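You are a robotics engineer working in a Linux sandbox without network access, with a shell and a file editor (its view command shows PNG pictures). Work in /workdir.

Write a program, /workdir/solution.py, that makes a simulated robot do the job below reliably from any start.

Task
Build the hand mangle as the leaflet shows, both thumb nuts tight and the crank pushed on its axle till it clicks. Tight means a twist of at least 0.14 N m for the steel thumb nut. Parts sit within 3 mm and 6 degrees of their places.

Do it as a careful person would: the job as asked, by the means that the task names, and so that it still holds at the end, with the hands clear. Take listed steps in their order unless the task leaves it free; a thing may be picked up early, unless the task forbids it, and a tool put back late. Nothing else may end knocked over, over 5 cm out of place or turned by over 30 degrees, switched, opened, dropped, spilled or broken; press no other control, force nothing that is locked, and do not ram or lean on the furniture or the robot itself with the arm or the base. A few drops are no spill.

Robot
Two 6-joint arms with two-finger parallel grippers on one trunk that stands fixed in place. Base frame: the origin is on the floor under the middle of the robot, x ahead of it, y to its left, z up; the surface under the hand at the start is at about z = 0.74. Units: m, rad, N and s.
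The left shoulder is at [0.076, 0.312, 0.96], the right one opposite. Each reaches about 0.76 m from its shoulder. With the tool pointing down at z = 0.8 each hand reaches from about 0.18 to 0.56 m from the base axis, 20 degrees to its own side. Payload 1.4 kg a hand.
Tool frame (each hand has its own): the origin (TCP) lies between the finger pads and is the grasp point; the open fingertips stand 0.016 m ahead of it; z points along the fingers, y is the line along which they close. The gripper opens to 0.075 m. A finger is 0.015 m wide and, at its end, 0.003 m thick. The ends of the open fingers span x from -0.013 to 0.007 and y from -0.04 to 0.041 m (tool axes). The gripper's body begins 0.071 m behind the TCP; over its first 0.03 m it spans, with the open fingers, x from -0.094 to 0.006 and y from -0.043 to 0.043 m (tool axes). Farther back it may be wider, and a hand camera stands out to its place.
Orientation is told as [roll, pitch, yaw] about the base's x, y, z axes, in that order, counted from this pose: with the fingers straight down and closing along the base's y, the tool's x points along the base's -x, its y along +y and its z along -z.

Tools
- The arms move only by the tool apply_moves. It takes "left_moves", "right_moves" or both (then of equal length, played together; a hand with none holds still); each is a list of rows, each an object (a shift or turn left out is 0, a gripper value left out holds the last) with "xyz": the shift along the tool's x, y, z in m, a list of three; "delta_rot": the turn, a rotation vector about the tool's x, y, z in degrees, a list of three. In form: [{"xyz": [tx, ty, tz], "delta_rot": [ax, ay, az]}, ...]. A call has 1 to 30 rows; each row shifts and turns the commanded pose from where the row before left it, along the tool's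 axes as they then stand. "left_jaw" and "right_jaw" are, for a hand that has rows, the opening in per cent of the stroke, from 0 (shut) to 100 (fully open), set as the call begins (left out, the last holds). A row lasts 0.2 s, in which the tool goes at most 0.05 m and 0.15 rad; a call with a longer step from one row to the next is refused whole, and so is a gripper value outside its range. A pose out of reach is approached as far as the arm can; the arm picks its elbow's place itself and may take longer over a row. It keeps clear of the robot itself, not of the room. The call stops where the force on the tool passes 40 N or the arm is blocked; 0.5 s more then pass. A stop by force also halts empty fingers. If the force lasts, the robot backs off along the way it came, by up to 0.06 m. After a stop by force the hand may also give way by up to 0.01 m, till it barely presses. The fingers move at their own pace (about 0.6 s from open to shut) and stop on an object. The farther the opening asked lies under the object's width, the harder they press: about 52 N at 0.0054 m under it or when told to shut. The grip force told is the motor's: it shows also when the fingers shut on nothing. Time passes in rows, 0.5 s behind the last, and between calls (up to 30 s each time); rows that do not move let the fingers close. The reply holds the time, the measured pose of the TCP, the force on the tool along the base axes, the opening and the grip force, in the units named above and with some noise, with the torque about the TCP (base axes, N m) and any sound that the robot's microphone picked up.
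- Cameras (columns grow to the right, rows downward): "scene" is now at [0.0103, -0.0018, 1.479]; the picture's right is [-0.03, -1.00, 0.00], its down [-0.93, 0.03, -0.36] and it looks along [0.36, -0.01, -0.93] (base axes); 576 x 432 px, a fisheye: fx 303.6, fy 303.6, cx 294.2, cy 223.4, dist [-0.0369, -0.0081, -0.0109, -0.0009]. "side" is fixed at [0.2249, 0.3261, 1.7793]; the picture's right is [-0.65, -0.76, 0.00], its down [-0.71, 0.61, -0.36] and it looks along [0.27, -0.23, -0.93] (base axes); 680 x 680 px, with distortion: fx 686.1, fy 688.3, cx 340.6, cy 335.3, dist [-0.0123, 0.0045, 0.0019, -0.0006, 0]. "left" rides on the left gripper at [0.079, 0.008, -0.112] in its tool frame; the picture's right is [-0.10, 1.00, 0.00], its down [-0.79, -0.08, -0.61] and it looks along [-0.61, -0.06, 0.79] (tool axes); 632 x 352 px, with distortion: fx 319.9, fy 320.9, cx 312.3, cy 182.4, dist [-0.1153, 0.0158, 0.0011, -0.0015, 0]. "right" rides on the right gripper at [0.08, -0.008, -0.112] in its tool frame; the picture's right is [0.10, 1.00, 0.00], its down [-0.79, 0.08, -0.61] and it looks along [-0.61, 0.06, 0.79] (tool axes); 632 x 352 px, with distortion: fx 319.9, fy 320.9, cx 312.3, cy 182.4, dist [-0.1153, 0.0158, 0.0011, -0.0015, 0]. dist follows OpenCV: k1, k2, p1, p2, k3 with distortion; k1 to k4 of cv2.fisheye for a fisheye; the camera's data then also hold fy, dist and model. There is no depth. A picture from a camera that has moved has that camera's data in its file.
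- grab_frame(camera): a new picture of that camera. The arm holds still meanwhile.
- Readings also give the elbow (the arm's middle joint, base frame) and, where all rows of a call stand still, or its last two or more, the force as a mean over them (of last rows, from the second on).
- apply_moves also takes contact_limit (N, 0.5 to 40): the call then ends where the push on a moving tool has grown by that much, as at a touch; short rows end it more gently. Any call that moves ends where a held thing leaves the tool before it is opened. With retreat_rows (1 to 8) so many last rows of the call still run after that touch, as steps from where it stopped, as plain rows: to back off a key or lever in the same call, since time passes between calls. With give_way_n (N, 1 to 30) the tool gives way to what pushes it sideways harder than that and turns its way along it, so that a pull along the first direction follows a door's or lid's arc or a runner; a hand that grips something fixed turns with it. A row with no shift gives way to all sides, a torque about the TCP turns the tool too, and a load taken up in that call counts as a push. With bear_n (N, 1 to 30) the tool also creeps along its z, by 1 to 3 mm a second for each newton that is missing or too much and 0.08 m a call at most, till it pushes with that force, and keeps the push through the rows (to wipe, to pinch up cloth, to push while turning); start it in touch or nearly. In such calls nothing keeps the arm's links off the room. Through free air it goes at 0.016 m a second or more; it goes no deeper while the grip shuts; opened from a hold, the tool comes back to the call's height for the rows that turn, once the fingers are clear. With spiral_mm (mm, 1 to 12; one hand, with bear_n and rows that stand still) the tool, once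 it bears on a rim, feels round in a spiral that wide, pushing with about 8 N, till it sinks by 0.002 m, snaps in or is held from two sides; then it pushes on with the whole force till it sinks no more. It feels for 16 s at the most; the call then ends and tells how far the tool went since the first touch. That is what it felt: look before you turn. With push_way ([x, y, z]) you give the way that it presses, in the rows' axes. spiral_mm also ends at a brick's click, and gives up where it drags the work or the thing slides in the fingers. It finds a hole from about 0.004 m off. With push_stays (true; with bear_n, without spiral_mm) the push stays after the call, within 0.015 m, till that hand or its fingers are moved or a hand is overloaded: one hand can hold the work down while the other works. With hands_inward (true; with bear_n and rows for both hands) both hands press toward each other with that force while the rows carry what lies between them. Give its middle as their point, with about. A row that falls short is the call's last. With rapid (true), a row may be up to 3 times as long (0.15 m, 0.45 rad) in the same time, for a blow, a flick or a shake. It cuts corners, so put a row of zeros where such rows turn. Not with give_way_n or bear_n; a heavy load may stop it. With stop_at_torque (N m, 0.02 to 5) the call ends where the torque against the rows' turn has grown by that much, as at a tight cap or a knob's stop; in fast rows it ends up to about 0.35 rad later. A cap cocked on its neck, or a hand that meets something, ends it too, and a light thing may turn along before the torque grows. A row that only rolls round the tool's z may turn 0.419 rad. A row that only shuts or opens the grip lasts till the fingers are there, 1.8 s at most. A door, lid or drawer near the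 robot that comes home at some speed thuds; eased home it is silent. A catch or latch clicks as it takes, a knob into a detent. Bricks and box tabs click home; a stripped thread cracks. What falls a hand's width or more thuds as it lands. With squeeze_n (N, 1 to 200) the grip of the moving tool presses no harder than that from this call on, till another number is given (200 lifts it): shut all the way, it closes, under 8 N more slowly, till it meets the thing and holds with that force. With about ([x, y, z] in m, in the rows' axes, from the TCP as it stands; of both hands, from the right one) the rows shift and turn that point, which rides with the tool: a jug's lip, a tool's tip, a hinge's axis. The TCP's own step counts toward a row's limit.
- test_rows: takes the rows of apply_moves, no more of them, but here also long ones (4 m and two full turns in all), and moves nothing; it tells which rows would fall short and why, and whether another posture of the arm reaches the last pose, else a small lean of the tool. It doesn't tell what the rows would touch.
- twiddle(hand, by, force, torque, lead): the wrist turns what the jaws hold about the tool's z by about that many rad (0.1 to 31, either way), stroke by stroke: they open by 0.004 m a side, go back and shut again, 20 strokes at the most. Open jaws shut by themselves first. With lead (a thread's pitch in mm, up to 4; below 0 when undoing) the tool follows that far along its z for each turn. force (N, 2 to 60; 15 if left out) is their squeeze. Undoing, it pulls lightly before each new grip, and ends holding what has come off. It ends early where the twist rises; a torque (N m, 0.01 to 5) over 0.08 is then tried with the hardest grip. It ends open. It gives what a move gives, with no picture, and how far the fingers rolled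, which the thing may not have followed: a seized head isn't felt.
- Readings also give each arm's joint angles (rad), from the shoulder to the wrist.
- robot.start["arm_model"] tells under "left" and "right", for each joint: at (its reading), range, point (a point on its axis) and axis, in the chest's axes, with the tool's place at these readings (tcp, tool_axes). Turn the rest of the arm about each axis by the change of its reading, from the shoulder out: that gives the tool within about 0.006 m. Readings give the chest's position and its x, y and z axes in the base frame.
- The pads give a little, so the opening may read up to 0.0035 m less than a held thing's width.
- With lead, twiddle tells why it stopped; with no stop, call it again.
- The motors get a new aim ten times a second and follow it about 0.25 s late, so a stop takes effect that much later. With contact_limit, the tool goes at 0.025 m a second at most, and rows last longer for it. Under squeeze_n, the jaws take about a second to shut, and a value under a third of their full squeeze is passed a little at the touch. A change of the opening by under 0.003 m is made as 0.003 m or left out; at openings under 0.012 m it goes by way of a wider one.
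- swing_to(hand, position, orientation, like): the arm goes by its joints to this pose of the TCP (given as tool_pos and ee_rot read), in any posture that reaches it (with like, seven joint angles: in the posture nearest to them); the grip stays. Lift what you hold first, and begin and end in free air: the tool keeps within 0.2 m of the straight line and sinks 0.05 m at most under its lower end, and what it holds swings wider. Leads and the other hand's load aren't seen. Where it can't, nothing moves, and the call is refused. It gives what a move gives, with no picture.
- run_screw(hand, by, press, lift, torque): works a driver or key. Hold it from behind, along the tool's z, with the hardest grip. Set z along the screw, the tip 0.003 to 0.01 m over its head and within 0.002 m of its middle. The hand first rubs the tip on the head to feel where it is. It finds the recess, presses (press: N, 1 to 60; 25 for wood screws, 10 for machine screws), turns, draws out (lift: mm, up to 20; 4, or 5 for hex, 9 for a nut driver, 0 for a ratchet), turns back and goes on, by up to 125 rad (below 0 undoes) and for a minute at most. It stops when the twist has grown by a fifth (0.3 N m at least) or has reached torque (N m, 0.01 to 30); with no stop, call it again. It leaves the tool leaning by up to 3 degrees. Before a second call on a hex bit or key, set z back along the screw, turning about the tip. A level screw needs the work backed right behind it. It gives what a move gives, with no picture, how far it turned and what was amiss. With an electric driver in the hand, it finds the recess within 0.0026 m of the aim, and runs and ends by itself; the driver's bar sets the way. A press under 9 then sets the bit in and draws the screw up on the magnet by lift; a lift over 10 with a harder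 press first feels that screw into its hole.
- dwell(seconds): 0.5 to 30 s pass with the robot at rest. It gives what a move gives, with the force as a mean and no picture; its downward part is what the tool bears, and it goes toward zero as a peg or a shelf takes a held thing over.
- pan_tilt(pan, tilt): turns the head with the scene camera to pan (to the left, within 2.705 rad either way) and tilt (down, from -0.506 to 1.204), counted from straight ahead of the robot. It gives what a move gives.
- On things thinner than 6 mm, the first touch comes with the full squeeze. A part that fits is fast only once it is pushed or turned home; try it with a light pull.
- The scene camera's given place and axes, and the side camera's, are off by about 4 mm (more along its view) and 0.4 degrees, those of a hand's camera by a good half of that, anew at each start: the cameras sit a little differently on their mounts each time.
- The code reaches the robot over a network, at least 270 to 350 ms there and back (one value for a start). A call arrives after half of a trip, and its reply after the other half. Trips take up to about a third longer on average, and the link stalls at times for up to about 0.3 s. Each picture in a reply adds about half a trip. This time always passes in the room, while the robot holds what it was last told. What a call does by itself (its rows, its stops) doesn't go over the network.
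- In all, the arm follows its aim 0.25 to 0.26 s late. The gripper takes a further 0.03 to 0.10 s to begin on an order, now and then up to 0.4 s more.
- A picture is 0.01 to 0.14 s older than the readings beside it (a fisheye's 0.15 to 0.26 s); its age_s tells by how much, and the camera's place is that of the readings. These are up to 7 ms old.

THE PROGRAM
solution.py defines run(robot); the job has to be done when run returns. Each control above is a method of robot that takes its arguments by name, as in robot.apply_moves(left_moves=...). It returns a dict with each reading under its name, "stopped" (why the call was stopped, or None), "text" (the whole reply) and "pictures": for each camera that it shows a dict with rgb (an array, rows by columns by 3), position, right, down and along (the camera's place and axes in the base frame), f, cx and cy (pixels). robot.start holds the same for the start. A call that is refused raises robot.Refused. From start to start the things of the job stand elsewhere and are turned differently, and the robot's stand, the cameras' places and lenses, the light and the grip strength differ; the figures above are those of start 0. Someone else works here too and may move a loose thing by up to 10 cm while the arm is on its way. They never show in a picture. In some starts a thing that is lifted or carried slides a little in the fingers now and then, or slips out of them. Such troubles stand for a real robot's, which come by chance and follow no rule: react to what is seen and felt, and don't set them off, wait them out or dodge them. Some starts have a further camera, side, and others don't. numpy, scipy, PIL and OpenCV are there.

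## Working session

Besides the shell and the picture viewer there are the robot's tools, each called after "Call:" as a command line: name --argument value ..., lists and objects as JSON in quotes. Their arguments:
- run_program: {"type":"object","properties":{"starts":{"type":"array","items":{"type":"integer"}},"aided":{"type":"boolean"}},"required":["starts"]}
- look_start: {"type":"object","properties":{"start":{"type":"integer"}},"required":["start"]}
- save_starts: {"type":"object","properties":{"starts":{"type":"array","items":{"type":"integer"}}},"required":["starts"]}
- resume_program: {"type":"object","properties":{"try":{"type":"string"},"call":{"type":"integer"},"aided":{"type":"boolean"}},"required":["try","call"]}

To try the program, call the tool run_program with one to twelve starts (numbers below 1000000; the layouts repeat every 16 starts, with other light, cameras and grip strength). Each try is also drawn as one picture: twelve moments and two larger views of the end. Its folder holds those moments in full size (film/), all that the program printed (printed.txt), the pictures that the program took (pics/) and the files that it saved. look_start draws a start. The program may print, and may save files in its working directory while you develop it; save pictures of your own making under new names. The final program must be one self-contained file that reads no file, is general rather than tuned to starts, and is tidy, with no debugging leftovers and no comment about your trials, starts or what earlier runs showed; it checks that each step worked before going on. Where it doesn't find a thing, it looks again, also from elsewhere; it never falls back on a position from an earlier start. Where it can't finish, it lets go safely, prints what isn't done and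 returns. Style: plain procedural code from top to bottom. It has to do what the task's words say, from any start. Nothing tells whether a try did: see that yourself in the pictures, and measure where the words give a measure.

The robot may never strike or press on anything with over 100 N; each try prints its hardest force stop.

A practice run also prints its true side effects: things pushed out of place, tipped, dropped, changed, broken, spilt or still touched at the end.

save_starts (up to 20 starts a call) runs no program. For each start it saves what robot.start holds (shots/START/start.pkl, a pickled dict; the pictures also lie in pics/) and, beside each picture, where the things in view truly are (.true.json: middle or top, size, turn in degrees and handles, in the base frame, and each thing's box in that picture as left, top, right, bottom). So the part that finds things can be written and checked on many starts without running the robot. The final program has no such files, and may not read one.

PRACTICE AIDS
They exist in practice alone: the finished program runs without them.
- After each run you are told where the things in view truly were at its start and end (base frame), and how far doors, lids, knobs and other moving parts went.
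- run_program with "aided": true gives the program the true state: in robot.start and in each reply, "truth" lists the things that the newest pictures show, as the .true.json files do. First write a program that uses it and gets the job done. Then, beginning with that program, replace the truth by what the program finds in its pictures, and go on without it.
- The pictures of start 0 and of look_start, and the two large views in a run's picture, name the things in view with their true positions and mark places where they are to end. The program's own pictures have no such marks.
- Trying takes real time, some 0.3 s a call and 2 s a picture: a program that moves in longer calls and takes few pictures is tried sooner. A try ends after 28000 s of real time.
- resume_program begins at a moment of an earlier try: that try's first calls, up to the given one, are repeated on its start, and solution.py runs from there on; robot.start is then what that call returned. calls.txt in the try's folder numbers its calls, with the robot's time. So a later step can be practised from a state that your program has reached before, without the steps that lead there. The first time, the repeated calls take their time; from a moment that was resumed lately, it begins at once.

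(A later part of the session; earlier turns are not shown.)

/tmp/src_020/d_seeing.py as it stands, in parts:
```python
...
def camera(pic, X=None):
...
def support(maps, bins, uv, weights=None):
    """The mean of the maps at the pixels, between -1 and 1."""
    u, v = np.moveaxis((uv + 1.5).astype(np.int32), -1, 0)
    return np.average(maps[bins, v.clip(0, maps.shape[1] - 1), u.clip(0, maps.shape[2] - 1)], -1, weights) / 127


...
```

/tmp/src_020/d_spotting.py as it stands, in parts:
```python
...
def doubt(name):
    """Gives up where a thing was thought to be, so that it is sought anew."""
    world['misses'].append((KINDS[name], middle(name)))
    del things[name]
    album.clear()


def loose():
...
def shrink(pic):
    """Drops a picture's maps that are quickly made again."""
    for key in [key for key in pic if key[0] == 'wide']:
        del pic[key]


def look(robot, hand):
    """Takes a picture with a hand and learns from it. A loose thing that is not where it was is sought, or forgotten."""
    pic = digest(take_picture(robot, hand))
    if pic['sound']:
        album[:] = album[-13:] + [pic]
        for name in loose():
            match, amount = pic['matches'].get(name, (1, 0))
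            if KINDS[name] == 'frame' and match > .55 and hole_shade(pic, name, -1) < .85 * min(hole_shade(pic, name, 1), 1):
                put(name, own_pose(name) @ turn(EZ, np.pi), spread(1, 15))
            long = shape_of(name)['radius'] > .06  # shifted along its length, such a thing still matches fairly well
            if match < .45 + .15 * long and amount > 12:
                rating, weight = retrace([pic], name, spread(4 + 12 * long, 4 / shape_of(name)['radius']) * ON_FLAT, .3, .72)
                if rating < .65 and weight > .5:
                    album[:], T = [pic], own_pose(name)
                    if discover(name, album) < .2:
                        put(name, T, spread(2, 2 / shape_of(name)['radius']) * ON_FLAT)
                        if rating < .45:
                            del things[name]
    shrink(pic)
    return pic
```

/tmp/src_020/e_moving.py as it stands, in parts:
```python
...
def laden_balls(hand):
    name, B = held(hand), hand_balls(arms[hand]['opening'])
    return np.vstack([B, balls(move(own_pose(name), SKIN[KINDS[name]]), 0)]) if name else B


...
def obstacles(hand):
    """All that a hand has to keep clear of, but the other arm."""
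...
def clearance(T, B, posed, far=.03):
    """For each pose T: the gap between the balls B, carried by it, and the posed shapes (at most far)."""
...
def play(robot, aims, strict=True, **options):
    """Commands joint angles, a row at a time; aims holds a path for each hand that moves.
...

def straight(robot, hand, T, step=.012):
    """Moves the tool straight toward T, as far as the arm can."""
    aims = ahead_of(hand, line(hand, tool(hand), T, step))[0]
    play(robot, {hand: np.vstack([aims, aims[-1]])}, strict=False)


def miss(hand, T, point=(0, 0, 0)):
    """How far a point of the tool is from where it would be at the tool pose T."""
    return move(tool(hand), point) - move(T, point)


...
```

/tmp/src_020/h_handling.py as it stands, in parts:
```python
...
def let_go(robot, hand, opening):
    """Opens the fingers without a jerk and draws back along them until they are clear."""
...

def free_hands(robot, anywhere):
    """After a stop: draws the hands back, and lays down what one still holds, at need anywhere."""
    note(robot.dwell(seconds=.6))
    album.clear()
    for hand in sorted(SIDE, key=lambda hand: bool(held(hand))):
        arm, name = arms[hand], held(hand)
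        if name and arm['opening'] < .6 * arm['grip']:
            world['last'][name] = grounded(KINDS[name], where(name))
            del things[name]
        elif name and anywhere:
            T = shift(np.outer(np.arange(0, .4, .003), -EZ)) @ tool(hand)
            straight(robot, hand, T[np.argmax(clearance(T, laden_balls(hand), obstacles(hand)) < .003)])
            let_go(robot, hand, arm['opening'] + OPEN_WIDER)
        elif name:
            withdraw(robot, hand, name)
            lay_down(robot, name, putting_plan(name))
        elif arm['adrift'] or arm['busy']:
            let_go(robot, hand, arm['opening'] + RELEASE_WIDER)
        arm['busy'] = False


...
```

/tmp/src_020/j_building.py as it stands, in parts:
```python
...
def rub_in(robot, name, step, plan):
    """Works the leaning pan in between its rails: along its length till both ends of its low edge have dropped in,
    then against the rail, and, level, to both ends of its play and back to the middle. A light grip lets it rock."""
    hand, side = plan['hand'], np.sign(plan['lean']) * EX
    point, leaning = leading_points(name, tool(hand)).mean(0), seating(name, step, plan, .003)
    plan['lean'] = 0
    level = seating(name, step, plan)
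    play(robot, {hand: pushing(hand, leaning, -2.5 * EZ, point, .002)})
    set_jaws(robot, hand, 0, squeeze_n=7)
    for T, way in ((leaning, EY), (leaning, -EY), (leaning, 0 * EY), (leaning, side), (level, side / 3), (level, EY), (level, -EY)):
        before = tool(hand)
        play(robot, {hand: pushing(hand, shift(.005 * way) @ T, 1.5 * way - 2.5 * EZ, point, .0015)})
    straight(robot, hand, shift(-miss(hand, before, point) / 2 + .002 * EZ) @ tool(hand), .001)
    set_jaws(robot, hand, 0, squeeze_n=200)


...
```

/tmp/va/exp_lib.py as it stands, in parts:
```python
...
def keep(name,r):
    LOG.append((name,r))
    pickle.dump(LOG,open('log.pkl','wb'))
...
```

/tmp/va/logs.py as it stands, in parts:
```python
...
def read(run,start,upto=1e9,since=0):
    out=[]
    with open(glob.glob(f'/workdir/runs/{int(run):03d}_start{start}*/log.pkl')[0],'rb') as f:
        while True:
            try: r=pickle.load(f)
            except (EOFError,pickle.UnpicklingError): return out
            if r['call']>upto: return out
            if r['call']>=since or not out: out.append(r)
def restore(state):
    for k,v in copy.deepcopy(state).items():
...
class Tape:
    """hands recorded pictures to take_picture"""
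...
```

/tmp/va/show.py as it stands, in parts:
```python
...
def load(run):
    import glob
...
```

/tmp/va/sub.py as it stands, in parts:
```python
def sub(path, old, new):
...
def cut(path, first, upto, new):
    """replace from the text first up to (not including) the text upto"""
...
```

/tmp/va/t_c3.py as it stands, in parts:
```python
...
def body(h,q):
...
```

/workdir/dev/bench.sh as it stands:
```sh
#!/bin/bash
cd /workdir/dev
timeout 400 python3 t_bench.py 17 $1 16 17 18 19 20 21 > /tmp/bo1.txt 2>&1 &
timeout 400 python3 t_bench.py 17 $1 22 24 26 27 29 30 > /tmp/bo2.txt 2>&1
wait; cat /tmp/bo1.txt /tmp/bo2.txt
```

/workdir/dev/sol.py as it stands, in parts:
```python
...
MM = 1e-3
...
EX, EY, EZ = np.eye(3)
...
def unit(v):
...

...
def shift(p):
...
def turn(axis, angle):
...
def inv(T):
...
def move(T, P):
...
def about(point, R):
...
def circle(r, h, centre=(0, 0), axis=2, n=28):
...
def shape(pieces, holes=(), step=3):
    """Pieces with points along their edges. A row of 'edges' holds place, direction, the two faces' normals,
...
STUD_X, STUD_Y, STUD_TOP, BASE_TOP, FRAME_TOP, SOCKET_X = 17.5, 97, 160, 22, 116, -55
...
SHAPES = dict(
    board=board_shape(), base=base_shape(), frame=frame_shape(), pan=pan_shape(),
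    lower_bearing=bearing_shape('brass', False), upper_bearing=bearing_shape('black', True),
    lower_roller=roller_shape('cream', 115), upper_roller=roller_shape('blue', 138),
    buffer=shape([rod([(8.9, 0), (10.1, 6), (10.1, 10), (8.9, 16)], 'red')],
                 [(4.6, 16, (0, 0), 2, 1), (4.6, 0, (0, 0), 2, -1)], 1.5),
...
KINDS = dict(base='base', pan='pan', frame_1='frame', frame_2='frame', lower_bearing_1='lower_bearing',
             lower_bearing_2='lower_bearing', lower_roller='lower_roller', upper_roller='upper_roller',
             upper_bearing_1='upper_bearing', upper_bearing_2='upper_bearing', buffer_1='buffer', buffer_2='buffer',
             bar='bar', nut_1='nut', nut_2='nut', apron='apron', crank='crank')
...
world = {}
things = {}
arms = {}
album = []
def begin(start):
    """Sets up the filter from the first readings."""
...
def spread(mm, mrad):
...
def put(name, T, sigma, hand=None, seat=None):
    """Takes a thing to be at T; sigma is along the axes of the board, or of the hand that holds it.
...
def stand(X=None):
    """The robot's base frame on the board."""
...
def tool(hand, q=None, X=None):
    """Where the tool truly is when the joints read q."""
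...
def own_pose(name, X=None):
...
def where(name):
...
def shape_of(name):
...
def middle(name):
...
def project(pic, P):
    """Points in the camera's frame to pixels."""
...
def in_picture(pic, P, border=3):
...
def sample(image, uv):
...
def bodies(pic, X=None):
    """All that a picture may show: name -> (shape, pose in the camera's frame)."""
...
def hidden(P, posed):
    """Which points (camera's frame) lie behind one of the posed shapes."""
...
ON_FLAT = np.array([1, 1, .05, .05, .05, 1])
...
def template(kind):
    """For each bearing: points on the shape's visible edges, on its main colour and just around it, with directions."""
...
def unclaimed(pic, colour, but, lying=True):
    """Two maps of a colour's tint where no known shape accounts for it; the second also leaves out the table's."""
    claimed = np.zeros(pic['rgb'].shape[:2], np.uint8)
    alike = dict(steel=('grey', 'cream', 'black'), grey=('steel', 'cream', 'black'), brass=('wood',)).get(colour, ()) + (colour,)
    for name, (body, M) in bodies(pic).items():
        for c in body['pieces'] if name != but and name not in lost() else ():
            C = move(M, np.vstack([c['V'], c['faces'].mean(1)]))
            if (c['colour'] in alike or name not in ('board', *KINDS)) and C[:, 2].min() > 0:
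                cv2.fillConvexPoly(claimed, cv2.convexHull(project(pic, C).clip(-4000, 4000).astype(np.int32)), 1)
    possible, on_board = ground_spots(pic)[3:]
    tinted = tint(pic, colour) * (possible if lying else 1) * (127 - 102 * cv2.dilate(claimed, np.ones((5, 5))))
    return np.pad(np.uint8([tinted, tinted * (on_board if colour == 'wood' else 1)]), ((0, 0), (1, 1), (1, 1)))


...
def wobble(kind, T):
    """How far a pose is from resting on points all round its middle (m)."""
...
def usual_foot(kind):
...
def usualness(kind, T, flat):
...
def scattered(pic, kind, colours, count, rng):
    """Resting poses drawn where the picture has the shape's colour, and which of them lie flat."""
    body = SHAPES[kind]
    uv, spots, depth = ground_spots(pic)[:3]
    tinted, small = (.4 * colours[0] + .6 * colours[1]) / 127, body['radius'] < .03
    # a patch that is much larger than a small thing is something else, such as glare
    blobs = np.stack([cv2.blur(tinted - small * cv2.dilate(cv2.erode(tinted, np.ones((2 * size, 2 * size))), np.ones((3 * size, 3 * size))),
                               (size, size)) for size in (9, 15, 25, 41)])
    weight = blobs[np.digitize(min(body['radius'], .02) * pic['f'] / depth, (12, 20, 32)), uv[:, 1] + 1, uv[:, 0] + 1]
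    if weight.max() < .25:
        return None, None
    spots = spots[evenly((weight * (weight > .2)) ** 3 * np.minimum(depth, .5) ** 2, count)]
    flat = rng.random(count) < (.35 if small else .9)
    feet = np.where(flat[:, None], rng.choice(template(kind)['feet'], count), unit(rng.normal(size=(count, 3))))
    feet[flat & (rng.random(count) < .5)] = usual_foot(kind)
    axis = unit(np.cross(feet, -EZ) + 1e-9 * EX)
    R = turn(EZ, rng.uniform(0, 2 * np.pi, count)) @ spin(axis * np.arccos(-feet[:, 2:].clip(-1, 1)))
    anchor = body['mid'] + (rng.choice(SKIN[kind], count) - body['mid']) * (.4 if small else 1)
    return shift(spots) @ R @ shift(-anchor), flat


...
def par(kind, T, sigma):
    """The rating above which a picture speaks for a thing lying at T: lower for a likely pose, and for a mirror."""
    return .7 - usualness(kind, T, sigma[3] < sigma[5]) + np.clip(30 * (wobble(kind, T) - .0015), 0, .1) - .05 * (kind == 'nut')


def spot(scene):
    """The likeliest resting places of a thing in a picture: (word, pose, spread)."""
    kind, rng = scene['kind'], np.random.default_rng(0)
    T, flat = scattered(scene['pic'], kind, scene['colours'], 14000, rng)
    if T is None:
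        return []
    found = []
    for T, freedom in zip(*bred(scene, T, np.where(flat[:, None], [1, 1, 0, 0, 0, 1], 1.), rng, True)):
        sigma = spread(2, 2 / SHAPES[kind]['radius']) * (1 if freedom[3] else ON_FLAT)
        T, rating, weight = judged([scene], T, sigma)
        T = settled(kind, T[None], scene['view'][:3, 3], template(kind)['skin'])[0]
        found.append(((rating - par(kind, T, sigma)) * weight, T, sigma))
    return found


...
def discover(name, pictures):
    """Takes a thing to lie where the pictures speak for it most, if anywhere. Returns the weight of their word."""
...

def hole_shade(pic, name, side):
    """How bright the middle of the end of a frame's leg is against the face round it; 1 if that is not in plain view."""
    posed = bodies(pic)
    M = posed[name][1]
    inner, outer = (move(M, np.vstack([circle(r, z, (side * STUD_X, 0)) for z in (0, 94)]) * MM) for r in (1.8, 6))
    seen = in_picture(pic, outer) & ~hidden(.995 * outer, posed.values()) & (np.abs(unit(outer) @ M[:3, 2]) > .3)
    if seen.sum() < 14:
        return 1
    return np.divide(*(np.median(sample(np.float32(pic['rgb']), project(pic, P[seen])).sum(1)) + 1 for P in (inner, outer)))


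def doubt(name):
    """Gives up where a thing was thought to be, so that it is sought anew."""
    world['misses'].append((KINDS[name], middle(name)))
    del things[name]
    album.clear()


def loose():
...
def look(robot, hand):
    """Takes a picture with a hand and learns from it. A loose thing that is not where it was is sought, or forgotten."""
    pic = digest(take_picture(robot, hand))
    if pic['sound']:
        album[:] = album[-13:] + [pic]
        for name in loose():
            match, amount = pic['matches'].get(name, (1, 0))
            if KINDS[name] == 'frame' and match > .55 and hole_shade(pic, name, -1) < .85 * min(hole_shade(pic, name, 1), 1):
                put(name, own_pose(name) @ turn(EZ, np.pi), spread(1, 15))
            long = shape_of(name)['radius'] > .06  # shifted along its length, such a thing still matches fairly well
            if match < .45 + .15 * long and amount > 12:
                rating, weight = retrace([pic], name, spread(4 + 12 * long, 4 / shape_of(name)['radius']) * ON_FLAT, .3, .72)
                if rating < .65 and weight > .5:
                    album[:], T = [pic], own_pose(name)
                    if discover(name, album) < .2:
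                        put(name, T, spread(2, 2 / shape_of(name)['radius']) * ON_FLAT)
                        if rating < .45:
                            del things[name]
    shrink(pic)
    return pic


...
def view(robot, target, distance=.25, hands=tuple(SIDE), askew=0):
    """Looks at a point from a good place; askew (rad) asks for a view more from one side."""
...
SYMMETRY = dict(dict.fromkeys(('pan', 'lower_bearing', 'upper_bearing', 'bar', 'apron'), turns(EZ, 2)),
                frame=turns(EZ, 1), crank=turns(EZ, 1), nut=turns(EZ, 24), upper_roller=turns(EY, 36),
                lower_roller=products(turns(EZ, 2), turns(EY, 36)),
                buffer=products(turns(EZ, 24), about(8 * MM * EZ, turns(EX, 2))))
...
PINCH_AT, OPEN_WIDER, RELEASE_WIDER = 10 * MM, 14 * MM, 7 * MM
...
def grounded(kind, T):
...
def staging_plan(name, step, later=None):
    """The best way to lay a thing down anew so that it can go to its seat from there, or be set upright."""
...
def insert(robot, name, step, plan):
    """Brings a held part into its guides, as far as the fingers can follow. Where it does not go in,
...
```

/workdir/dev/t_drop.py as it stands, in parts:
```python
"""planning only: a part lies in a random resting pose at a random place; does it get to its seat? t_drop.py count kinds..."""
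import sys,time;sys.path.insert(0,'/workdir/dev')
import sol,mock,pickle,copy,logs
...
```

View /workdir/v/ap63.png

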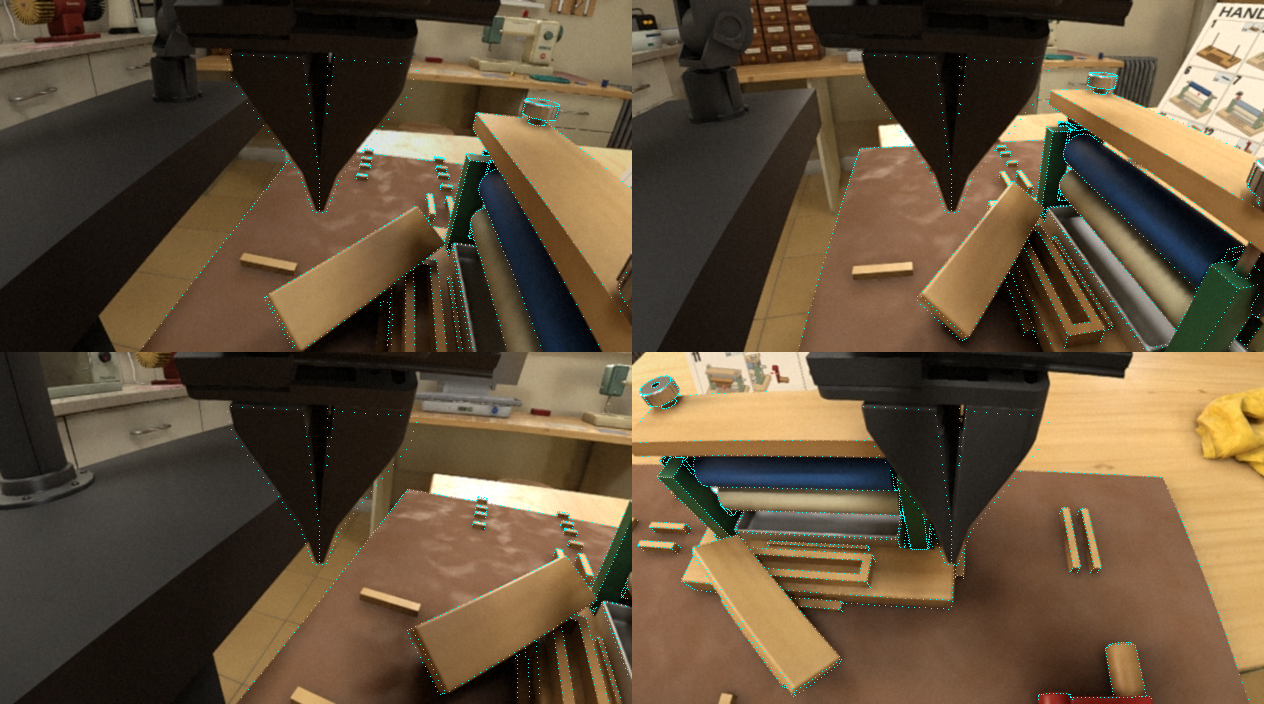

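```bash
cd /workdir; cp -r src /tmp/src_020b; cat > /tmp/e1.py <<'E'
import sys;sys.path.insert(0,'/workdir/dev')
from sub import *
f='src/d_spotting.py'
sub(f,'''    """Two maps of a colour's tint where no known shape accounts for it; the second also leaves out the table's."""''',
'''    """Two maps of a colour's tint where no known shape accounts for it; the second wholly leaves out the table's."""''')
sub(f,'''    return np.pad(np.uint8([tinted, tinted * (on_board if colour == 'wood' else 1)]), ((0, 0), (1, 1), (1, 1)))''',
'''    telling = on_board if colour == 'wood' else 1
    return np.pad(np.uint8([tinted * (.35 + .65 * telling if lying else 1), tinted * telling]), ((0, 0), (1, 1), (1, 1)))''')
sub(f,'''    tinted, small = (.4 * colours[0] + .6 * colours[1]) / 127, body['radius'] < .03''','''    tinted, small = colours[0] / 127, body['radius'] < .03''')
sub(f,'''    flat = rng.random(count) < (.35 if small else .9)
    feet = np.where(flat[:, None], rng.choice(template(kind)['feet'], count), unit(rng.normal(size=(count, 3))))
    feet[flat & (rng.random(count) < .5)] = usual_foot(kind)
''','''    flat = rng.random(count) < (.35 if small else .5)
    feet = np.where(rng.random((count, 1)) < .5, usual_foot(kind), rng.choice(template(kind)['feet'], count))
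    feet = unit(feet + ~flat[:, None] * rng.normal(size=(count, 3)) * (9 if small else .35))
''')
sub(f,'''    return .7 - usualness(kind, T, sigma[3] < sigma[5]) + np.clip(30 * (wobble(kind, T) - .0015), 0, .1) - .05 * (kind == 'nut')''',
'''    unsteady = np.clip(30 * (wobble(kind, T) - .0015), 0, .1 if SHAPES[kind]['radius'] < .03 else .03)
    return .7 - usualness(kind, T, sigma[3] < sigma[5]) + unsteady - .06 * (kind in ('nut', 'apron'))''')
sub(f,'''    T, flat = scattered(scene['pic'], kind, scene['colours'], 14000, rng)''','''    T, flat = scattered(scene['pic'], kind, scene['colours'], 14000 if SHAPES[kind]['radius'] < .03 else 25000, rng)''')
E
python3 /tmp/e1.py; ./mk dev/harness.py dev/x_second.py; cd dev; cat > /tmp/ap2.py <<'E'
import sys,time,pickle;sys.path.insert(0,'/workdir/dev')
import logs,sol
from sol import *
np.set_printoptions(precision=2,suppress=True,linewidth=200)
s=sys.argv[1];pics,st=pickle.load(open(f'/tmp/ap_{s}.pkl','rb'));logs.restore(st);Tt=np.load(f'/tmp/ap_{s}.npy');name='apron';mid=SHAPES[name]['mid']
def err(T): return round(min(np.linalg.norm(move(T@S,SHAPES[name]['V'])-move(Tt,SHAPES[name]['V']),axis=1).max() for S in SYMMETRY[name])*1e3)
for k,pic in enumerate(pics):
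    t=time.process_time();things.pop(name,None);v=discover(name,pics[:k+1])
    print(pic['call'],'vote %.2f'%v,name in things and err(own_pose(name)),[(round(float(w),2),err(T),int(sg[3]>=sg[5])) for w,T,sg in sorted(pic[name],key=lambda o:-o[0])[:8]],'%.1fs'%(time.process_time()-t),flush=True)
E
(timeout 250 python3 /tmp/ap2.py 63 > /tmp/d63.txt 2>&1 &); timeout 250 python3 /tmp/ap2.py 65; sleep 2; cat /tmp/d63.txt
```

```text
3067 solution.py
852 vote 0.03 False [(0.03, 8, 0), (-0.01, 479, 1), (-0.01, 481, 1), (-0.04, 336, 1), (-0.04, 27, 0), (-0.1, 497, 1), (-0.1, 626, 0), (-0.21, 375, 0)] 1.1s
857 vote 0.08 278 [(0.1, 278, 1), (0.08, 270, 1), (-0.0, 315, 0), (-0.18, 92, 0), (-0.2, 397, 1), (-0.24, 375, 1), (-0.29, 85, 1), (-0.3, 389, 1)] 1.2s
859 vote 0.03 False [(-0.11, 290, 1), (-0.22, 452, 1), (-0.25, 452, 1), (-0.28, 450, 1), (-0.29, 293, 1), (-0.3, 305, 1), (-0.33, 382, 1), (-0.39, 369, 1)] 1.4s
861 vote 0.11 6 [(0.1, 9, 0), (0.01, 9, 0), (0.01, 11, 0), (-0.09, 92, 1), (-0.13, 506, 0), (-0.14, 434, 1), (-0.2, 507, 0), (-0.29, 489, 0)] 1.8s
864 vote 0.11 6 [(-0.06, 525, 0), (-0.18, 512, 1), (-0.18, 559, 0), (-0.22, 481, 1), (-0.29, 518, 1), (-0.32, 481, 1), (-0.34, 484, 0), (-0.46, 470, 0)] 2.0s
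866 vote 0.89 0 [(0.33, 3, 1), (0.16, 12, 1), (0.08, 9, 0), (0.07, 24, 1), (-0.18, 503, 0), (-0.19, 502, 0), (-0.22, 483, 0), (-0.23, 482, 0)] 2.4s
971 vote 0.07 35 [(0.04, 8, 1), (-0.03, 35, 1), (-0.05, 20, 1), (-0.06, 40, 1), (-0.09, 16, 1), (-0.11, 42, 1), (-0.16, 30, 1), (-0.41, 303, 0)] 1.1s
973 vote 0.52 1 [(0.3, 4, 1), (0.1, 6, 1), (0.03, 9, 1), (0.03, 46, 0), (-0.0, 198, 0), (-0.05, 35, 0), (-0.1, 172, 0), (-0.21, 37, 1)] 1.4s
975 vote 0.70 2 [(0.2, 4, 1), (-0.02, 425, 0), (-0.05, 196, 1), (-0.07, 466, 0), (-0.15, 460, 0), (-0.22, 427, 0), (-0.24, 305, 0), (-0.24, 21, 1)] 1.7s
977 vote 1.10 2 [(0.08, 12, 1), (0.07, 59, 0), (0.04, 7, 1), (0.03, 109, 0), (-0.02, 36, 1), (-0.2, 414, 1), (-0.21, 470, 1), (-0.3, 466, 1)] 2.4s
```

```bash
cd /workdir; cat > /tmp/e2.py <<'E'
import sys;sys.path.insert(0,'/workdir/dev')
from sub import *
f='src/d_spotting.py'
sub(f,'''    feet = unit(feet + ~flat[:, None] * rng.normal(size=(count, 3)) * (9 if small else .35))
''','''    feet = unit(feet + ~flat[:, None] * rng.normal(size=(count, 3)) * (9 if small else .35))
    if kind == 'pan':  # it is too shallow to roll over, and looks much alike either way up
        feet[:, 2] = -np.abs(feet[:, 2])
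''')
cut(f,'def hole_shade(','def doubt(','''def shade(pic, C):
    return np.median(sample(np.float32(pic['rgb']), project(pic, C)).sum(1)) + 1


def hole_shade(pic, name, side):
    """How bright the middle of the end of a frame's leg is against the face round it; 1 if that is not in plain view."""
    posed = bodies(pic)
    M = posed[name][1]
    inner, outer = (move(M, np.vstack([circle(r, z, (side * STUD_X, 0)) for z in (0, 94)]) * MM) for r in (1.8, 6))
    seen = in_picture(pic, outer) & ~hidden(.995 * outer, posed.values()) & (np.abs(unit(outer) @ M[:3, 2]) > .3)
    return shade(pic, inner[seen]) / shade(pic, outer[seen]) if seen.sum() >= 14 else 1


def collar_shade(pic, name):
    """How bright a flat-lying nut is where its hole would be if it lay the other way up, against where it should be."""
    posed, up = bodies(pic), own_pose(name)[2, 2]
    hole, other = (move(posed[name][1], np.vstack([circle(r, 17 * (up > 0) + z) for r in (.6, 1.3)]) * MM) for z in (0, 6))
    others = [item for key, item in posed.items() if key != name]
    seen = in_picture(pic, other, 12).all() and not hidden(np.vstack([hole, other]), others).any()
    return shade(pic, other) / shade(pic, hole) if seen and abs(up) > .97 and hole[0, 2] < .25 else 1


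def turn_over(name, eye):
    """Takes a nut to lie the other way up, with the face of its disc where it is seen from the eye."""
    T = own_pose(name)
    sight = middle(name) - eye
    aside = sight * [1, 1, 0] * np.sign(T[2, 2]) * .006 / np.abs(sight[2])
    put(name, shift(aside) @ T @ about(shape_of(name)['mid'], turn(EX, np.pi)), spread(2, 30) * ON_FLAT)


''')
E
python3 /tmp/e2.py; ./mk dev/harness.py dev/x_second.py; cat > /tmp/nf.py <<'E'
import sys;sys.path.insert(0,'/workdir/dev')
import logs,sol
from sol import *
np.set_printoptions(precision=1,suppress=True,linewidth=200)
for arg in sys.argv[1:]:
  run,s,a,b=map(int,arg.split(','))
  L=logs.read(run,s,b,a);begin(L[0]['reply']);out=[]
  for r in L[1:]:
    if r['kind']=='picture' and r['camera']!='scene':
        logs.restore(r['state']);sol.album.clear()
        if not any(KINDS[n]=='nut' and in_picture(dict(arms[r['camera']]['lens']),move(inv(tool(r['camera'])@arms[r['camera']]['eye']),middle(n))) and np.linalg.norm(move(inv(tool(r['camera'])@arms[r['camera']]['eye']),middle(n)))<.27 for n in loose()): continue
        pic=look(logs.Tape(r),r['camera'])
        for n in loose():
            if KINDS[n]=='nut' and n in pic['matches']:
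                tr=[(np.linalg.norm(move(stand(),np.array(x['centre']))-middle(n)),x['tilt']) for x in r['reply'].get('truth',[]) if 'thumb' in x['name']]
                v=collar_shade(pic,n)
                if v!=1: out.append('%d:%.2f(m%.2f d%.2f up%+d t%d e%.0f)'%(r['call'],v,pic['matches'][n][0],bodies(pic)[n][1][2,3],round(own_pose(n)[2,2]),min(tr)[1] if tr else -1,min(tr)[0]*1e3 if tr else -1))
  print(arg,' '.join(out),flush=True);del L
E
grep -n "def in_picture" -A6 src/*.py; (timeout 250 python3 /tmp/nf.py 20,61,0,200 20,61,650,800 20,64,0,200 20,67,0,150 20,69,0,200 > /tmp/n1.txt 2>&1 &); timeout 250 python3 /tmp/nf.py 20,60,860,960 18,45,630,760 20,62,0,150 20,66,0,200 20,70,0,150; sleep 5; cat /tmp/n1.txt
```

```text
3088 solution.py
src/d_seeing.py:23:def in_picture(pic, P, border=3):
src/d_seeing.py-24-    uv, size = project(pic, P), np.array(pic['rgb'].shape[1::-1])
src/d_seeing.py-25-    return (P[..., 2] > .02) & ((uv > border) & (uv < size - 1 - border)).all(-1)
src/d_seeing.py-26-
src/d_seeing.py-27-
src/d_seeing.py-28-def sample(image, uv):
src/d_seeing.py-29-    flat = uv.reshape(-1, 2).astype(np.float32)
20,60,860,960 871:7.40(m0.71 d0.18 up+1 t0 e2) 889:0.06(m0.37 d0.17 up+1 t180 e3) 893:0.20(m0.31 d0.17 up+1 t180 e5) 957:19.22(m0.71 d0.17 up+1 t0 e2)
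18,45,630,760 639:1.98(m0.84 d0.18 up+1 t0 e9) 642:10.50(m0.73 d0.18 up+1 t0 e9) 659:0.84(m0.83 d0.16 up-1 t180 e10) 677:18.52(m0.64 d0.18 up+1 t0 e10) 688:52.75(m0.85 d0.18 up+1 t0 e10) 696:9.98(m0.64 d0.17 up+1 t0 e10) 728:1.00(m0.25 d0.16 up-1 t180 e10) 731:0.83(m0.66 d0.16 up-1 t180 e10) 748:63.62(m0.76 d0.18 up+1 t0 e11)
20,62,0,150 80:3.62(m0.69 d0.18 up+1 t0 e11) 89:1.06(m0.86 d0.15 up+1 t0 e11) 95:1.11(m0.86 d0.14 up+1 t0 e11) 147:8.49(m0.80 d0.18 up+1 t0 e12)
20,66,0,200 46:12.71(m0.85 d0.26 up+1 t0 e6) 146:26.31(m0.86 d0.17 up+1 t0 e6) 152:16.74(m0.80 d0.18 up+1 t0 e6) 155:43.34(m0.84 d0.20 up+1 t0 e6) 155:1.32(m0.37 d0.18 up+1 t0 e6) 158:2.37(m0.60 d0.16 up+1 t0 e5) 164:11.13(m0.46 d0.19 up+1 t0 e6) 195:6.17(m0.55 d0.13 up+1 t0 e6)
20,70,0,150 66:9.47(m0.69 d0.16 up+1 t0 e4) 71:2.80(m0.61 d0.22 up+1 t0 e4) 77:2.80(m0.56 d0.24 up+1 t0 e4) 96:11.15(m0.87 d0.18 up+1 t0 e6)
20,61,0,200 83:10.20(m0.76 d0.21 up+1 t0 e6)
20,61,650,800 676:19.07(m0.59 d0.17 up+1 t0 e8)
20,64,0,200 78:1.03(m0.88 d0.19 up+1 t0 e2)
20,67,0,150 76:45.34(m0.86 d0.13 up+1 t0 e2) 82:44.15(m0.84 d0.14 up+1 t0 e2) 91:31.30(m0.89 d0.14 up+1 t0 e2) 116:27.70(m0.83 d0.14 up+1 t0 e3) 121:7.12(m0.80 d0.19 up+1 t0 e2)
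20,69,0,200 
```

```bash
cd /workdir; cat > /tmp/e3.py <<'E'
import sys;sys.path.insert(0,'/workdir/dev')
from sub import *
f='src/d_spotting.py'
cut(f,'def collar_shade(','def doubt(','''def upside_down(pic, name):
    """Whether a nut that is thought to lie upright shows its hole a collar's length above the face of its disc."""
    posed = bodies(pic)
    M = posed.pop(name)[1]
    face, collar = (move(M, np.vstack([circle(.6, z), circle(1.3, z)]) * MM) for z in (17, 23))
    seen = M[2, 3] < .25 and in_picture(pic, collar, 12).all() and not hidden(np.vstack([face, collar]), posed.values()).any()
    return seen and own_pose(name)[2, 2] > .97 and shade(pic, collar) < .45 * shade(pic, face)


def right_way_round(pic, name):
    """Corrects the mistakes that outlines alone allow: a frame turned end for end, a nut lying upside down."""
    T, match = own_pose(name), pic['matches'].get(name, (0, 0))[0]
    if KINDS[name] == 'frame' and match > .55 and hole_shade(pic, name, -1) < .85 * min(hole_shade(pic, name, 1), 1):
        put(name, T @ turn(EZ, np.pi), spread(1, 15))
    if KINDS[name] == 'nut' and match and upside_down(pic, name):
        sight = middle(name) - camera(pic)[:3, 3]
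        put(name, shift(sight * [1, 1, 0] * .006 / abs(sight[2])) @ T @ about(8.5 * MM * EZ, turn(EX, np.pi)), spread(2, 30) * ON_FLAT)


''')
sub(f,'''            if KINDS[name] == 'frame' and match > .55 and hole_shade(pic, name, -1) < .85 * min(hole_shade(pic, name, 1), 1):
                put(name, own_pose(name) @ turn(EZ, np.pi), spread(1, 15))
''','')
sub(f,'''                            del things[name]
    shrink(pic)''','''                            del things[name]
        for name in loose():
            right_way_round(pic, name)
    shrink(pic)''')
f='src/j_building.py'
sub(f,'''then against the rail, and, level, to both ends of its play and back to the middle. A light grip lets it rock."""''','''then against the rail, and once more along its length when it is level. A light grip lets it rock."""''')
sub(f,'''(level, EY), (level, -EY)):
        before = tool(hand)
''','''(level, EY), (level, -EY), (level, 0 * EY)):
''')
sub(f,'''    straight(robot, hand, shift(-miss(hand, before, point) / 2 + .002 * EZ) @ tool(hand), .001)
''','')
f='src/e_moving.py'
sub(f,'def straight(robot, hand, T, step=.012):','def straight(robot, hand, T, step=.012, **options):')
sub(f,'''    play(robot, {hand: np.vstack([aims, aims[-1]])}, strict=False)''','''    play(robot, {hand: np.vstack([aims, aims[-1]])}, strict=False, **options)''')
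f='src/h_handling.py'
sub(f,'''        if name and arm['opening'] < .6 * arm['grip']:
            world['last'][name] = grounded(KINDS[name], where(name))
            del things[name]
        elif name and anywhere:
            T = shift(np.outer(np.arange(0, .4, .003), -EZ)) @ tool(hand)
            straight(robot, hand, T[np.argmax(clearance(T, laden_balls(hand), obstacles(hand)) < .003)])
            let_go(robot, hand, arm['opening'] + OPEN_WIDER)
''','''        if name and (anywhere or arm['opening'] < .6 * arm['grip']):
            if arm['opening'] > .003:
                set_down(robot, hand)
            world['last'][name] = grounded(KINDS[name], where(name))
            del things[name]
''')
sub(f,'''def free_hands(''','''def set_down(robot, hand):
    """Lowers what a hand holds, however it hangs in the fingers, till it nears or touches something, and lets go."""
    T = shift(np.outer(np.arange(0, .4, .003), -EZ)) @ tool(hand)
    with contextlib.suppress(Stopped):
        straight(robot, hand, T[np.argmax(clearance(T, laden_balls(hand), obstacles(hand)) < .003)], contact_limit=14)
    let_go(robot, hand, max(arms[hand]['grip'], arms[hand]['opening']) + OPEN_WIDER)


def free_hands(''')
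f='src/d_seeing.py'
sub(f,'''    u, v = np.moveaxis((uv + 1.5).astype(np.int32), -1, 0)
    return np.average(maps[bins, v.clip(0, maps.shape[1] - 1), u.clip(0, maps.shape[2] - 1)], -1, weights) / 127''',
'''    u, v = ((uv[..., k] + 1.5).clip(0, maps.shape[2 - k] - 1).astype(np.int32) for k in (0, 1))
    return np.average(maps[bins, v, u], -1, weights) / 127''')
E
python3 /tmp/e3.py; diff /tmp/src_019/j_building.py src/j_building.py; sed -n 1,22p src/d_seeing.py; grep -n "def bodies" -A16 src/d_seeing.py; for s in 64 65 66 67 68; do dev/s.sh 020 $s | grep -A7 -m1 "PLAN 5 " | cut -c1-150; done; dev/s.sh 020 68 340 | head -22
```

```text
# ---------------------------------------------------------------- fitting shapes to a picture's edges

FINGER_NAMES = ('finger_1', 'finger_2')


def project(pic, P):
    """Points in the camera's frame to pixels."""
    z = np.maximum(P[..., 2], 1e-3)
    x, y, d = P[..., 0] / z, P[..., 1] / z, pic['dist']
    r2 = x * x + y * y
    if pic['model'] == 'fisheye':
        r = np.sqrt(r2) + 1e-9
        t = np.arctan(r)
        s = t * np.polyval([d[3], d[2], d[1], d[0], 1], t * t) / r
        u, v = x * s, y * s
    else:
        r2 = np.minimum(r2, 2.5)
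        s = 1 + r2 * (d[0] + r2 * (d[1] + r2 * d[4]))
        u, v = x * s + 2 * d[2] * x * y + d[3] * (r2 + 2 * x * x), y * s + d[2] * (r2 + 2 * y * y) + 2 * d[3] * x * y
    return np.stack([pic['f'] * u + pic['cx'], pic['fy'] * v + pic['cy']], -1)


57:def bodies(pic, X=None):
58-    """All that a picture may show: name -> (shape, pose in the camera's frame)."""
59-    X, hand = world['X'] if X is None else X, pic['hand']
60-    seen = {carrier: inv(camera_on(pic, carrier, X)) for carrier in {None, hand, *(thing['hand'] for thing in things.values())}}
61-    out = {'board': (SHAPES['board'], seen[None])}
62-    if hand:
63-        out.update(palm=(PALM, seen[hand]), trunk=(TRUNK, seen[None] @ stand(X)))
64-        out.update({name: (FINGERS[s], seen[hand] @ shift(EY * s * pic['opening'] / 2)) for name, s in zip(FINGER_NAMES, BOTH)})
65-    out.update({('arm', k): (body, seen[None] @ T) for k, (body, T) in enumerate(pic['other_arm'])})
66-    out.update({name: (shape_of(name), seen[None] @ T) for name, T in lost().items()})
67-    out.update({name: (shape_of(name), seen[thing['hand']] @ own_pose(name, X)) for name, thing in things.items()})
68-    return out
69-
70-
71-def hidden(P, posed):
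72-    """Which points (camera's frame) lie behind one of the posed shapes."""
73-    distance = np.linalg.norm(P, axis=1)
[288 707s] PLAN 5 lower_roller left score 1.28/1.28 w 34 drop 0.0 lean 10 14
[292 721s] come_to failed lower_roller [-57.5 341.3 17.5]
[292 721s] pick False o 48.4
[292 721s] PLAN 5 lower_roller left score 1.28/1.28 w 34 drop 0.0 lean 10 14
[295 727s] come_to failed lower_roller [-65.1 341.2 17.1]
[295 727s] pick False o 48.4
[295 727s] PLAN 5 lower_roller left score 1.28/1.28 w 34 drop 0.0 lean 10 14
[301 742s] pick True o 33.5
[376 911s] PLAN 5 lower_roller left score 1.28/1.28 w 34 drop 0.0 lean 9 14
[380 926s] come_to failed lower_roller [-58.7 341.2 18.]
[380 926s] pick False o 48.4
[380 926s] PLAN 5 lower_roller left score 1.28/1.28 w 34 drop 0.0 lean 10 14
[386 940s] pick True o 33.6
[399 971s] lined [0.3 -0. 63.4] 0.6 [0.83, 0.64] true [1.1 -1. 128.] yaw 174.0 tilt 90 e [-1.7 1.1 -0.1]
[402 978s] sink 0.7 [-0.1 0.3 0.7] 0.4
[407 984s] RELEASE lower_roller True 1.0 true [1.1 -1. 64.] yaw 174.0 tilt 90 e [-2. 1. 0.4]
[483 1232s] PLAN 5 lower_roller left score 1.28/1.28 w 34 drop 0.0 lean 10 14
[487 1247s] come_to failed lower_roller [-66.5 341.1 16.8]
[487 1247s] pick False o 47.7
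[487 1247s] PLAN 5 lower_roller left score 1.28/1.28 w 34 drop 0.0 lean 11 14
[493 1262s] pick True o 33.4
[508 1297s] lined [0.1 0.9 61.9] 0.9 [0.85, 0.6] true [0.1 -1.1 126.] yaw 174.0 tilt 90 e [-0.3 2. 0.4]
[511 1306s] sink 0.9 [0.5 -0.4 0.9] 0.7
[516 1311s] RELEASE lower_roller True 0.8 true [-0.9 -1.2 64.] yaw 173.0 tilt 90 e [0.7 1.1 0.5]
[334 779s] PLAN 5 lower_roller left score 1.28/1.28 w 34 drop 0.0 lean 10 14
[338 794s] come_to failed lower_roller [-50.1 340.9 16.3]
[338 794s] pick False o 48.6
[338 794s] PLAN 5 lower_roller left score 1.28/1.28 w 34 drop 0.0 lean 10 14
[345 810s] pick True o 33.6
[366 857s] lined [0.5 -0.6 63.4] 1.2 [0.88, 0.71] true [0.3 -0.7 128.] yaw 173.0 tilt 90 e [0.4 0.2 -0.1]
[369 864s] sink 0.7 [0. -0.5 0.7] 0.6
[374 869s] RELEASE lower_roller True 0.9 true [-0.8 0.1 64.] yaw 173.0 tilt 90 e [0.6 -0.3 0.5]
[287 695s] PLAN 5 lower_roller left score 1.28/1.28 w 34 drop 0.0 lean 10 14
[291 709s] come_to failed lower_roller [-71.2 341.5 20.5]
[291 709s] pick False o 47.8
[291 709s] PLAN 5 lower_roller left score 1.28/1.28 w 34 drop 0.0 lean 10 14
[297 724s] pick True o 33.4
[312 757s] lined [-0.6 -0.2 63.3] 0.9 [0.93, 0.67] true [-0.9 -2.5 127.] yaw 175.0 tilt 90 e [0.2 1.8 0.8]
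[321 776s] sink 7.2 [-0.6 -0.1 5.3] 1.1
[331 793s] sink 7.4 [-0.9 0.6 5.5] 1.3
[348 826s] lined [0.6 0.3 0.] [0.7 0.5 64.3] 1.1 [0.63, 0.59] true [-0. -1.4 129.] yaw 175.0 tilt 90 e [0.6 1.4 -0.2]
[354 840s] sink 7.2 [-0.8 -0.3 5.2] 1.1
[361 852s] sink 21.3 [-4.6 16.7 19.4] 17.7
[368 863s] sink 21.8 [-3.7 18.4 19.9] 19.3
[379 885s] does not sit lower_roller 16.2 [-1.5 4.5 72.4] true [-1.4 2.5 72.] yaw 176.0 tilt 86 e [-0.1 2. 0.4]
[379 885s] RELEASE lower_roller False False true [-1.4 2.5 72.] yaw 176.0 tilt 86 e [-0.1 2. 0.4]
[379 885s] PLAN 5 lower_roller left score 1.27/1.28 w 34 drop 0.0 lean 12 14
[386 911s] pick True o 33.6
[399 937s] lined [0.3 -0. 63.8] 0.3 [0.83, 0.57] true [-0.9 -2.5 128.] yaw 175.0 tilt 90 e [0.3 1.7 0.3]
[402 945s] sink 0.5 [-0.1 -0.4 0.5] 0.6
[407 950s] RELEASE lower_roller True 0.9 true [-0.9 -2.5 64.] yaw 175.0 tilt 90 e [-0.1 1.1 0.4]
[407 950s] PLAN 6 upper_roller left score 0.95/1.29 w 34 drop 0.0 lean 10 41
[414 972s] pick True o 33.6
[428 1004s] lined [0.6 0.3 29.4] 0.7 [0.9, 0.75] true [-1. -13.5 127.] yaw -5.0 tilt 90 e [0.5 1.7 0.9]
[430 1009s] sink 1.0 [0.6 0.4 1.] 0.9
[435 1014s] RELEASE upper_roller True 1.7 true [-2.1 -12.6 98.] yaw -5.0 tilt 90 e [0.2 -0.4 0.5]
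[435 1014s] PLAN 7 upper_bearing_1 left score 0.67/1.03 w 26 drop 0.007 lean 0 0
[441 1032s] poke left [-0.9 9.2 -0.6] [0. -8.7 -5.]
[446 1043s] room 1.0 true [-2.1 -12.6 98.] yaw -5.0 tilt 90 e [0. -1.4 0.5]
[452 1057s] pick True o 24.8
[469 1094s] lined [-0.4 0.5 20.4] 0.6 [0.82, 0.6] true [-0.6 96.9 134.] yaw 85.0 tilt 7 e [-0.4 1. 0.5]
[472 1103s] slid in 5.2 [-1.8 -0.5 5.2] 2.0
```

```bash
cd /workdir; cat > /tmp/e4.py <<'E'
import sys;sys.path.insert(0,'/workdir/dev')
from sub import *
f='src/d_spotting.py'
sub(f,'''            long = shape_of(name)['radius'] > .06  # shifted along its length, such a thing still matches fairly well
''','''            long = KINDS[name] in ('pan', 'bar', 'apron')  # shifted along its length, such a thing still matches fairly well
''')
E
python3 /tmp/e4.py; ./mk dev/harness.py dev/x_second.py; cat dev/t_bench.py; ls -la /tmp/bench_17_* | head -3; cat > /tmp/nf2.py <<'E'
import sys;sys.path.insert(0,'/workdir/dev')
import logs,sol
from sol import *
np.set_printoptions(precision=1,suppress=True,linewidth=200)
L=logs.read(20,60,894,885);begin(L[0]['reply']);keep=None
for r in L[1:]:
    if r['kind']=='picture' and r['call']>=889:
        logs.restore(r['state']);sol.album.clear()
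        if keep is not None: put('nut_1',keep,spread(2,30)*ON_FLAT)
        pic=look(logs.Tape(r),r['camera']);keep=own_pose('nut_1');print(r['call'],middle('nut_1')*1e3,keep[2,:3],pic['matches']['nut_1'])
p=staging_plan('nut_1',12);print(p and (p['score'],p['hand'],p['label'],p['rest'][:3,2:]))
E
timeout 200 python3 /tmp/nf2.py
```

```text
3094 solution.py
"""survey detection bench on a run's logs: t_bench.py run kinds starts..."""
import sys,os,pickle;sys.path.insert(0,'/workdir/dev')
from t_f import *
import re
run,kinds=int(sys.argv[1]),sys.argv[2].split(',')
for s in map(int,sys.argv[3:]):
    f=f'/tmp/bench_{run}_{s}.pkl'
    if not os.path.exists(f):
        L=logs.read(run,s,45);last=[r['call'] for r in L if r['kind']=='picture' and r['camera']!='scene'][11]
        pics=pictures(run,s,0,last);state=dict(world=dict(world),things=dict(things),arms=dict(arms))
        pickle.dump(([{k:v for k,v in p.items() if k not in('maps','shades','spots')} for p in pics],state),open(f,'wb'))
    pics,state=pickle.load(open(f,'rb'));logs.restore(state);truth,o=logs.layout(s);out=[];t0=time.time()
    for name in sorted(KINDS,key=lambda n:-shape_of(n)['radius']):
        kind=KINDS[name]
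        if name in things: continue
        mine=[t for t in truth if t[0]==kind]
        if kind not in kinds and kinds!=['all']:
            k,p,yaw,tilt=mine[int(name[-1]=='2')]
            put(name,shift(p)@turn(EZ,np.radians(yaw+90*('bearing' in kind or kind in('pan','apron'))))@turn(EY,np.radians(tilt))@shift(-SHAPES[kind]['mid']),spread(1,1));continue
        v=discover(name,pics)
        if os.environ.get('FALSE') and name in things and not(name[-1]=='1'):
            put('crank' if 0 else name,own_pose(name),spread(1,1));keep=things[name];world['misses']+=[(kind,middle(name))]*20
            fv=discover(name,pics);world['misses'].clear();things[name]=keep;out.append('(false %.2f)'%fv)
        if name not in things: out.append(f'{name} NONE {v:.2f}');continue
        T=where(name);m=middle(name);d,yaw,tilt=min((np.linalg.norm(m-p),y,t) for kk,p,y,t in mine)
        mytilt=np.arccos(T[2,2].clip(-1,1))/DEG;dy=(np.arctan2(T[1,0],T[0,0])/DEG-yaw+90*('bearing' in kind or kind in('pan','apron'))+90)%180-90
        bad=d>.003 or abs(mytilt-tilt)>10 and not(kind=='buffer' and abs(180-mytilt-tilt)<10) or kind not in('nut','buffer','crank') and tilt<5 and abs(dy)>6
        out.append(f"{name[:3]}{'*'*(tilt>5 and kind!='crank')} {v:.2f}"+(f" [d{d*1e3:.0f} t{mytilt:.0f}/{tilt:.0f} y{dy:.0f}]" if bad else ''))
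    print(s,'%.0fs'%(time.time()-t0),', '.join(out),flush=True)
-rw-r--r-- 1 agent agent 9810857 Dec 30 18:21 /tmp/bench_17_16.pkl
-rw-r--r-- 1 agent agent 9810872 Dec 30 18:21 /tmp/bench_17_17.pkl
-rw-r--r-- 1 agent agent 9810732 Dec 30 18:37 /tmp/bench_17_18.pkl
889 [-122.  -108.9    8.1] [-0.  0. -1.] (np.float64(0.36777818180187316), np.float64(46.68470769311129))
893 [-122.5 -109.4    8.1] [-0.  0. -1.] (np.float64(0.6654869243438988), np.float64(58.019296478774805))
(np.float64(4.769066697322609), 'left', ('nut_1', 2), array([[-0. , -0.2],
       [-1. ,  0. ],
       [ 0. ,  0. ]]))
```

```bash
cd /workdir; FALSE=1 dev/bench.sh apron,pan,crank,nut
```

```text
16 69s (false 0.33), pan 0.91, (false 0.15), apr 1.42, (false -0.79), cra 2.23, nut 2.00, (false 0.17), nut* 0.43
17 66s (false -0.24), pan 2.22, (false -0.42), apr 1.77, (false -0.59), cra 2.73, nut 1.54, (false 0.28), nut 1.53
18 66s (false 0.15), pan 1.69, (false 0.34), apr 1.58, (false -1.05), cra 2.07, nut 1.18, (false 0.18), nut* 0.22 [d5 t0/90 y-22]
19 60s (false -0.00), pan 0.89, (false -0.12), apr 0.78, (false -3.19), cra 2.81, nut 2.08, (false 0.04), nut 1.42
20 58s (false -1.33), pan 1.95, (false 0.02), apr 0.89, (false -0.71), cra 1.93, nut 1.86, (false -4.72), nut 1.28
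21 63s (false -0.11), pan 1.17, (false -0.06), apr 1.27, (false -4.19), cra 1.81, nut* 0.73, (false -0.07), nut* 0.62
22 69s (false 0.05), pan 2.67, (false 0.23), apr 1.36, (false -1.77), cra 2.71, nut 1.27, (false 0.19), nut* 0.39
24 59s (false -0.17), pan 0.76, (false 0.06), apr 1.95, (false -1.15), cra 1.93, nut 1.67, (false -0.32), nut 1.23
26 65s (false 0.53), pan 1.27, (false 0.07), apr 1.36, (false -0.55), cra 2.17, nut 1.04, (false -0.05), nut* 0.37 [d6 t0/45 y-42]
27 64s (false -0.09), pan 1.45, (false -0.13), apr 1.35, (false -1.06), cra 1.67, nut 1.19, (false 0.08), nut* 0.29 [d6 t0/45 y-42]
29 68s (false 0.39), pan 0.98, (false -0.02), apr 1.20, (false -1.26), cra 2.28, nut 1.98, (false 0.03), nut 1.13
30 64s (false -1.19), pan 2.67, (false 0.48), apr 1.92, (false -1.23), cra 2.59, nut 1.17, (false 0.13), nut* 0.33 [d6 t0/45 y-83]
```

```bash
cd /workdir; diff -r /tmp/src_020b src | grep -c '^[<>]'; ./mk dev/harness.py dev/x_second.py; cd dev; (timeout 500 python3 t_mock.py 3 > /tmp/mock3.txt 2>&1 &); cat > /tmp/b_old.sh <<'E'
mkdir -p /tmp/old && cd /tmp/old && cp /workdir/dev/*.py . && cat /tmp/src_020b/*.py > sol.py && sed -i "s#/workdir/dev#/tmp/old#" t_bench.py t_f.py && timeout 300 python3 t_bench.py 17 nut 16 18 22 26 27 30
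E
bash /tmp/b_old.sh; tail -5 /tmp/mock3.txt
```

```text
83
3094 solution.py
16 29s nut 1.99, nut* 0.33
18 23s nut 1.14, nut* 0.22 [d5 t0/90 y-14]
22 27s nut 0.99, nut* 0.42
26 29s nut 1.07, nut* 0.38 [d6 t0/45 y-47]
27 28s nut 1.17, nut* 0.22 [d6 t0/45 y-38]
30 25s nut* 1.20, nut 1.12
The mangle is built.
3 robot 1392 cpu 157 pics 160 16
```

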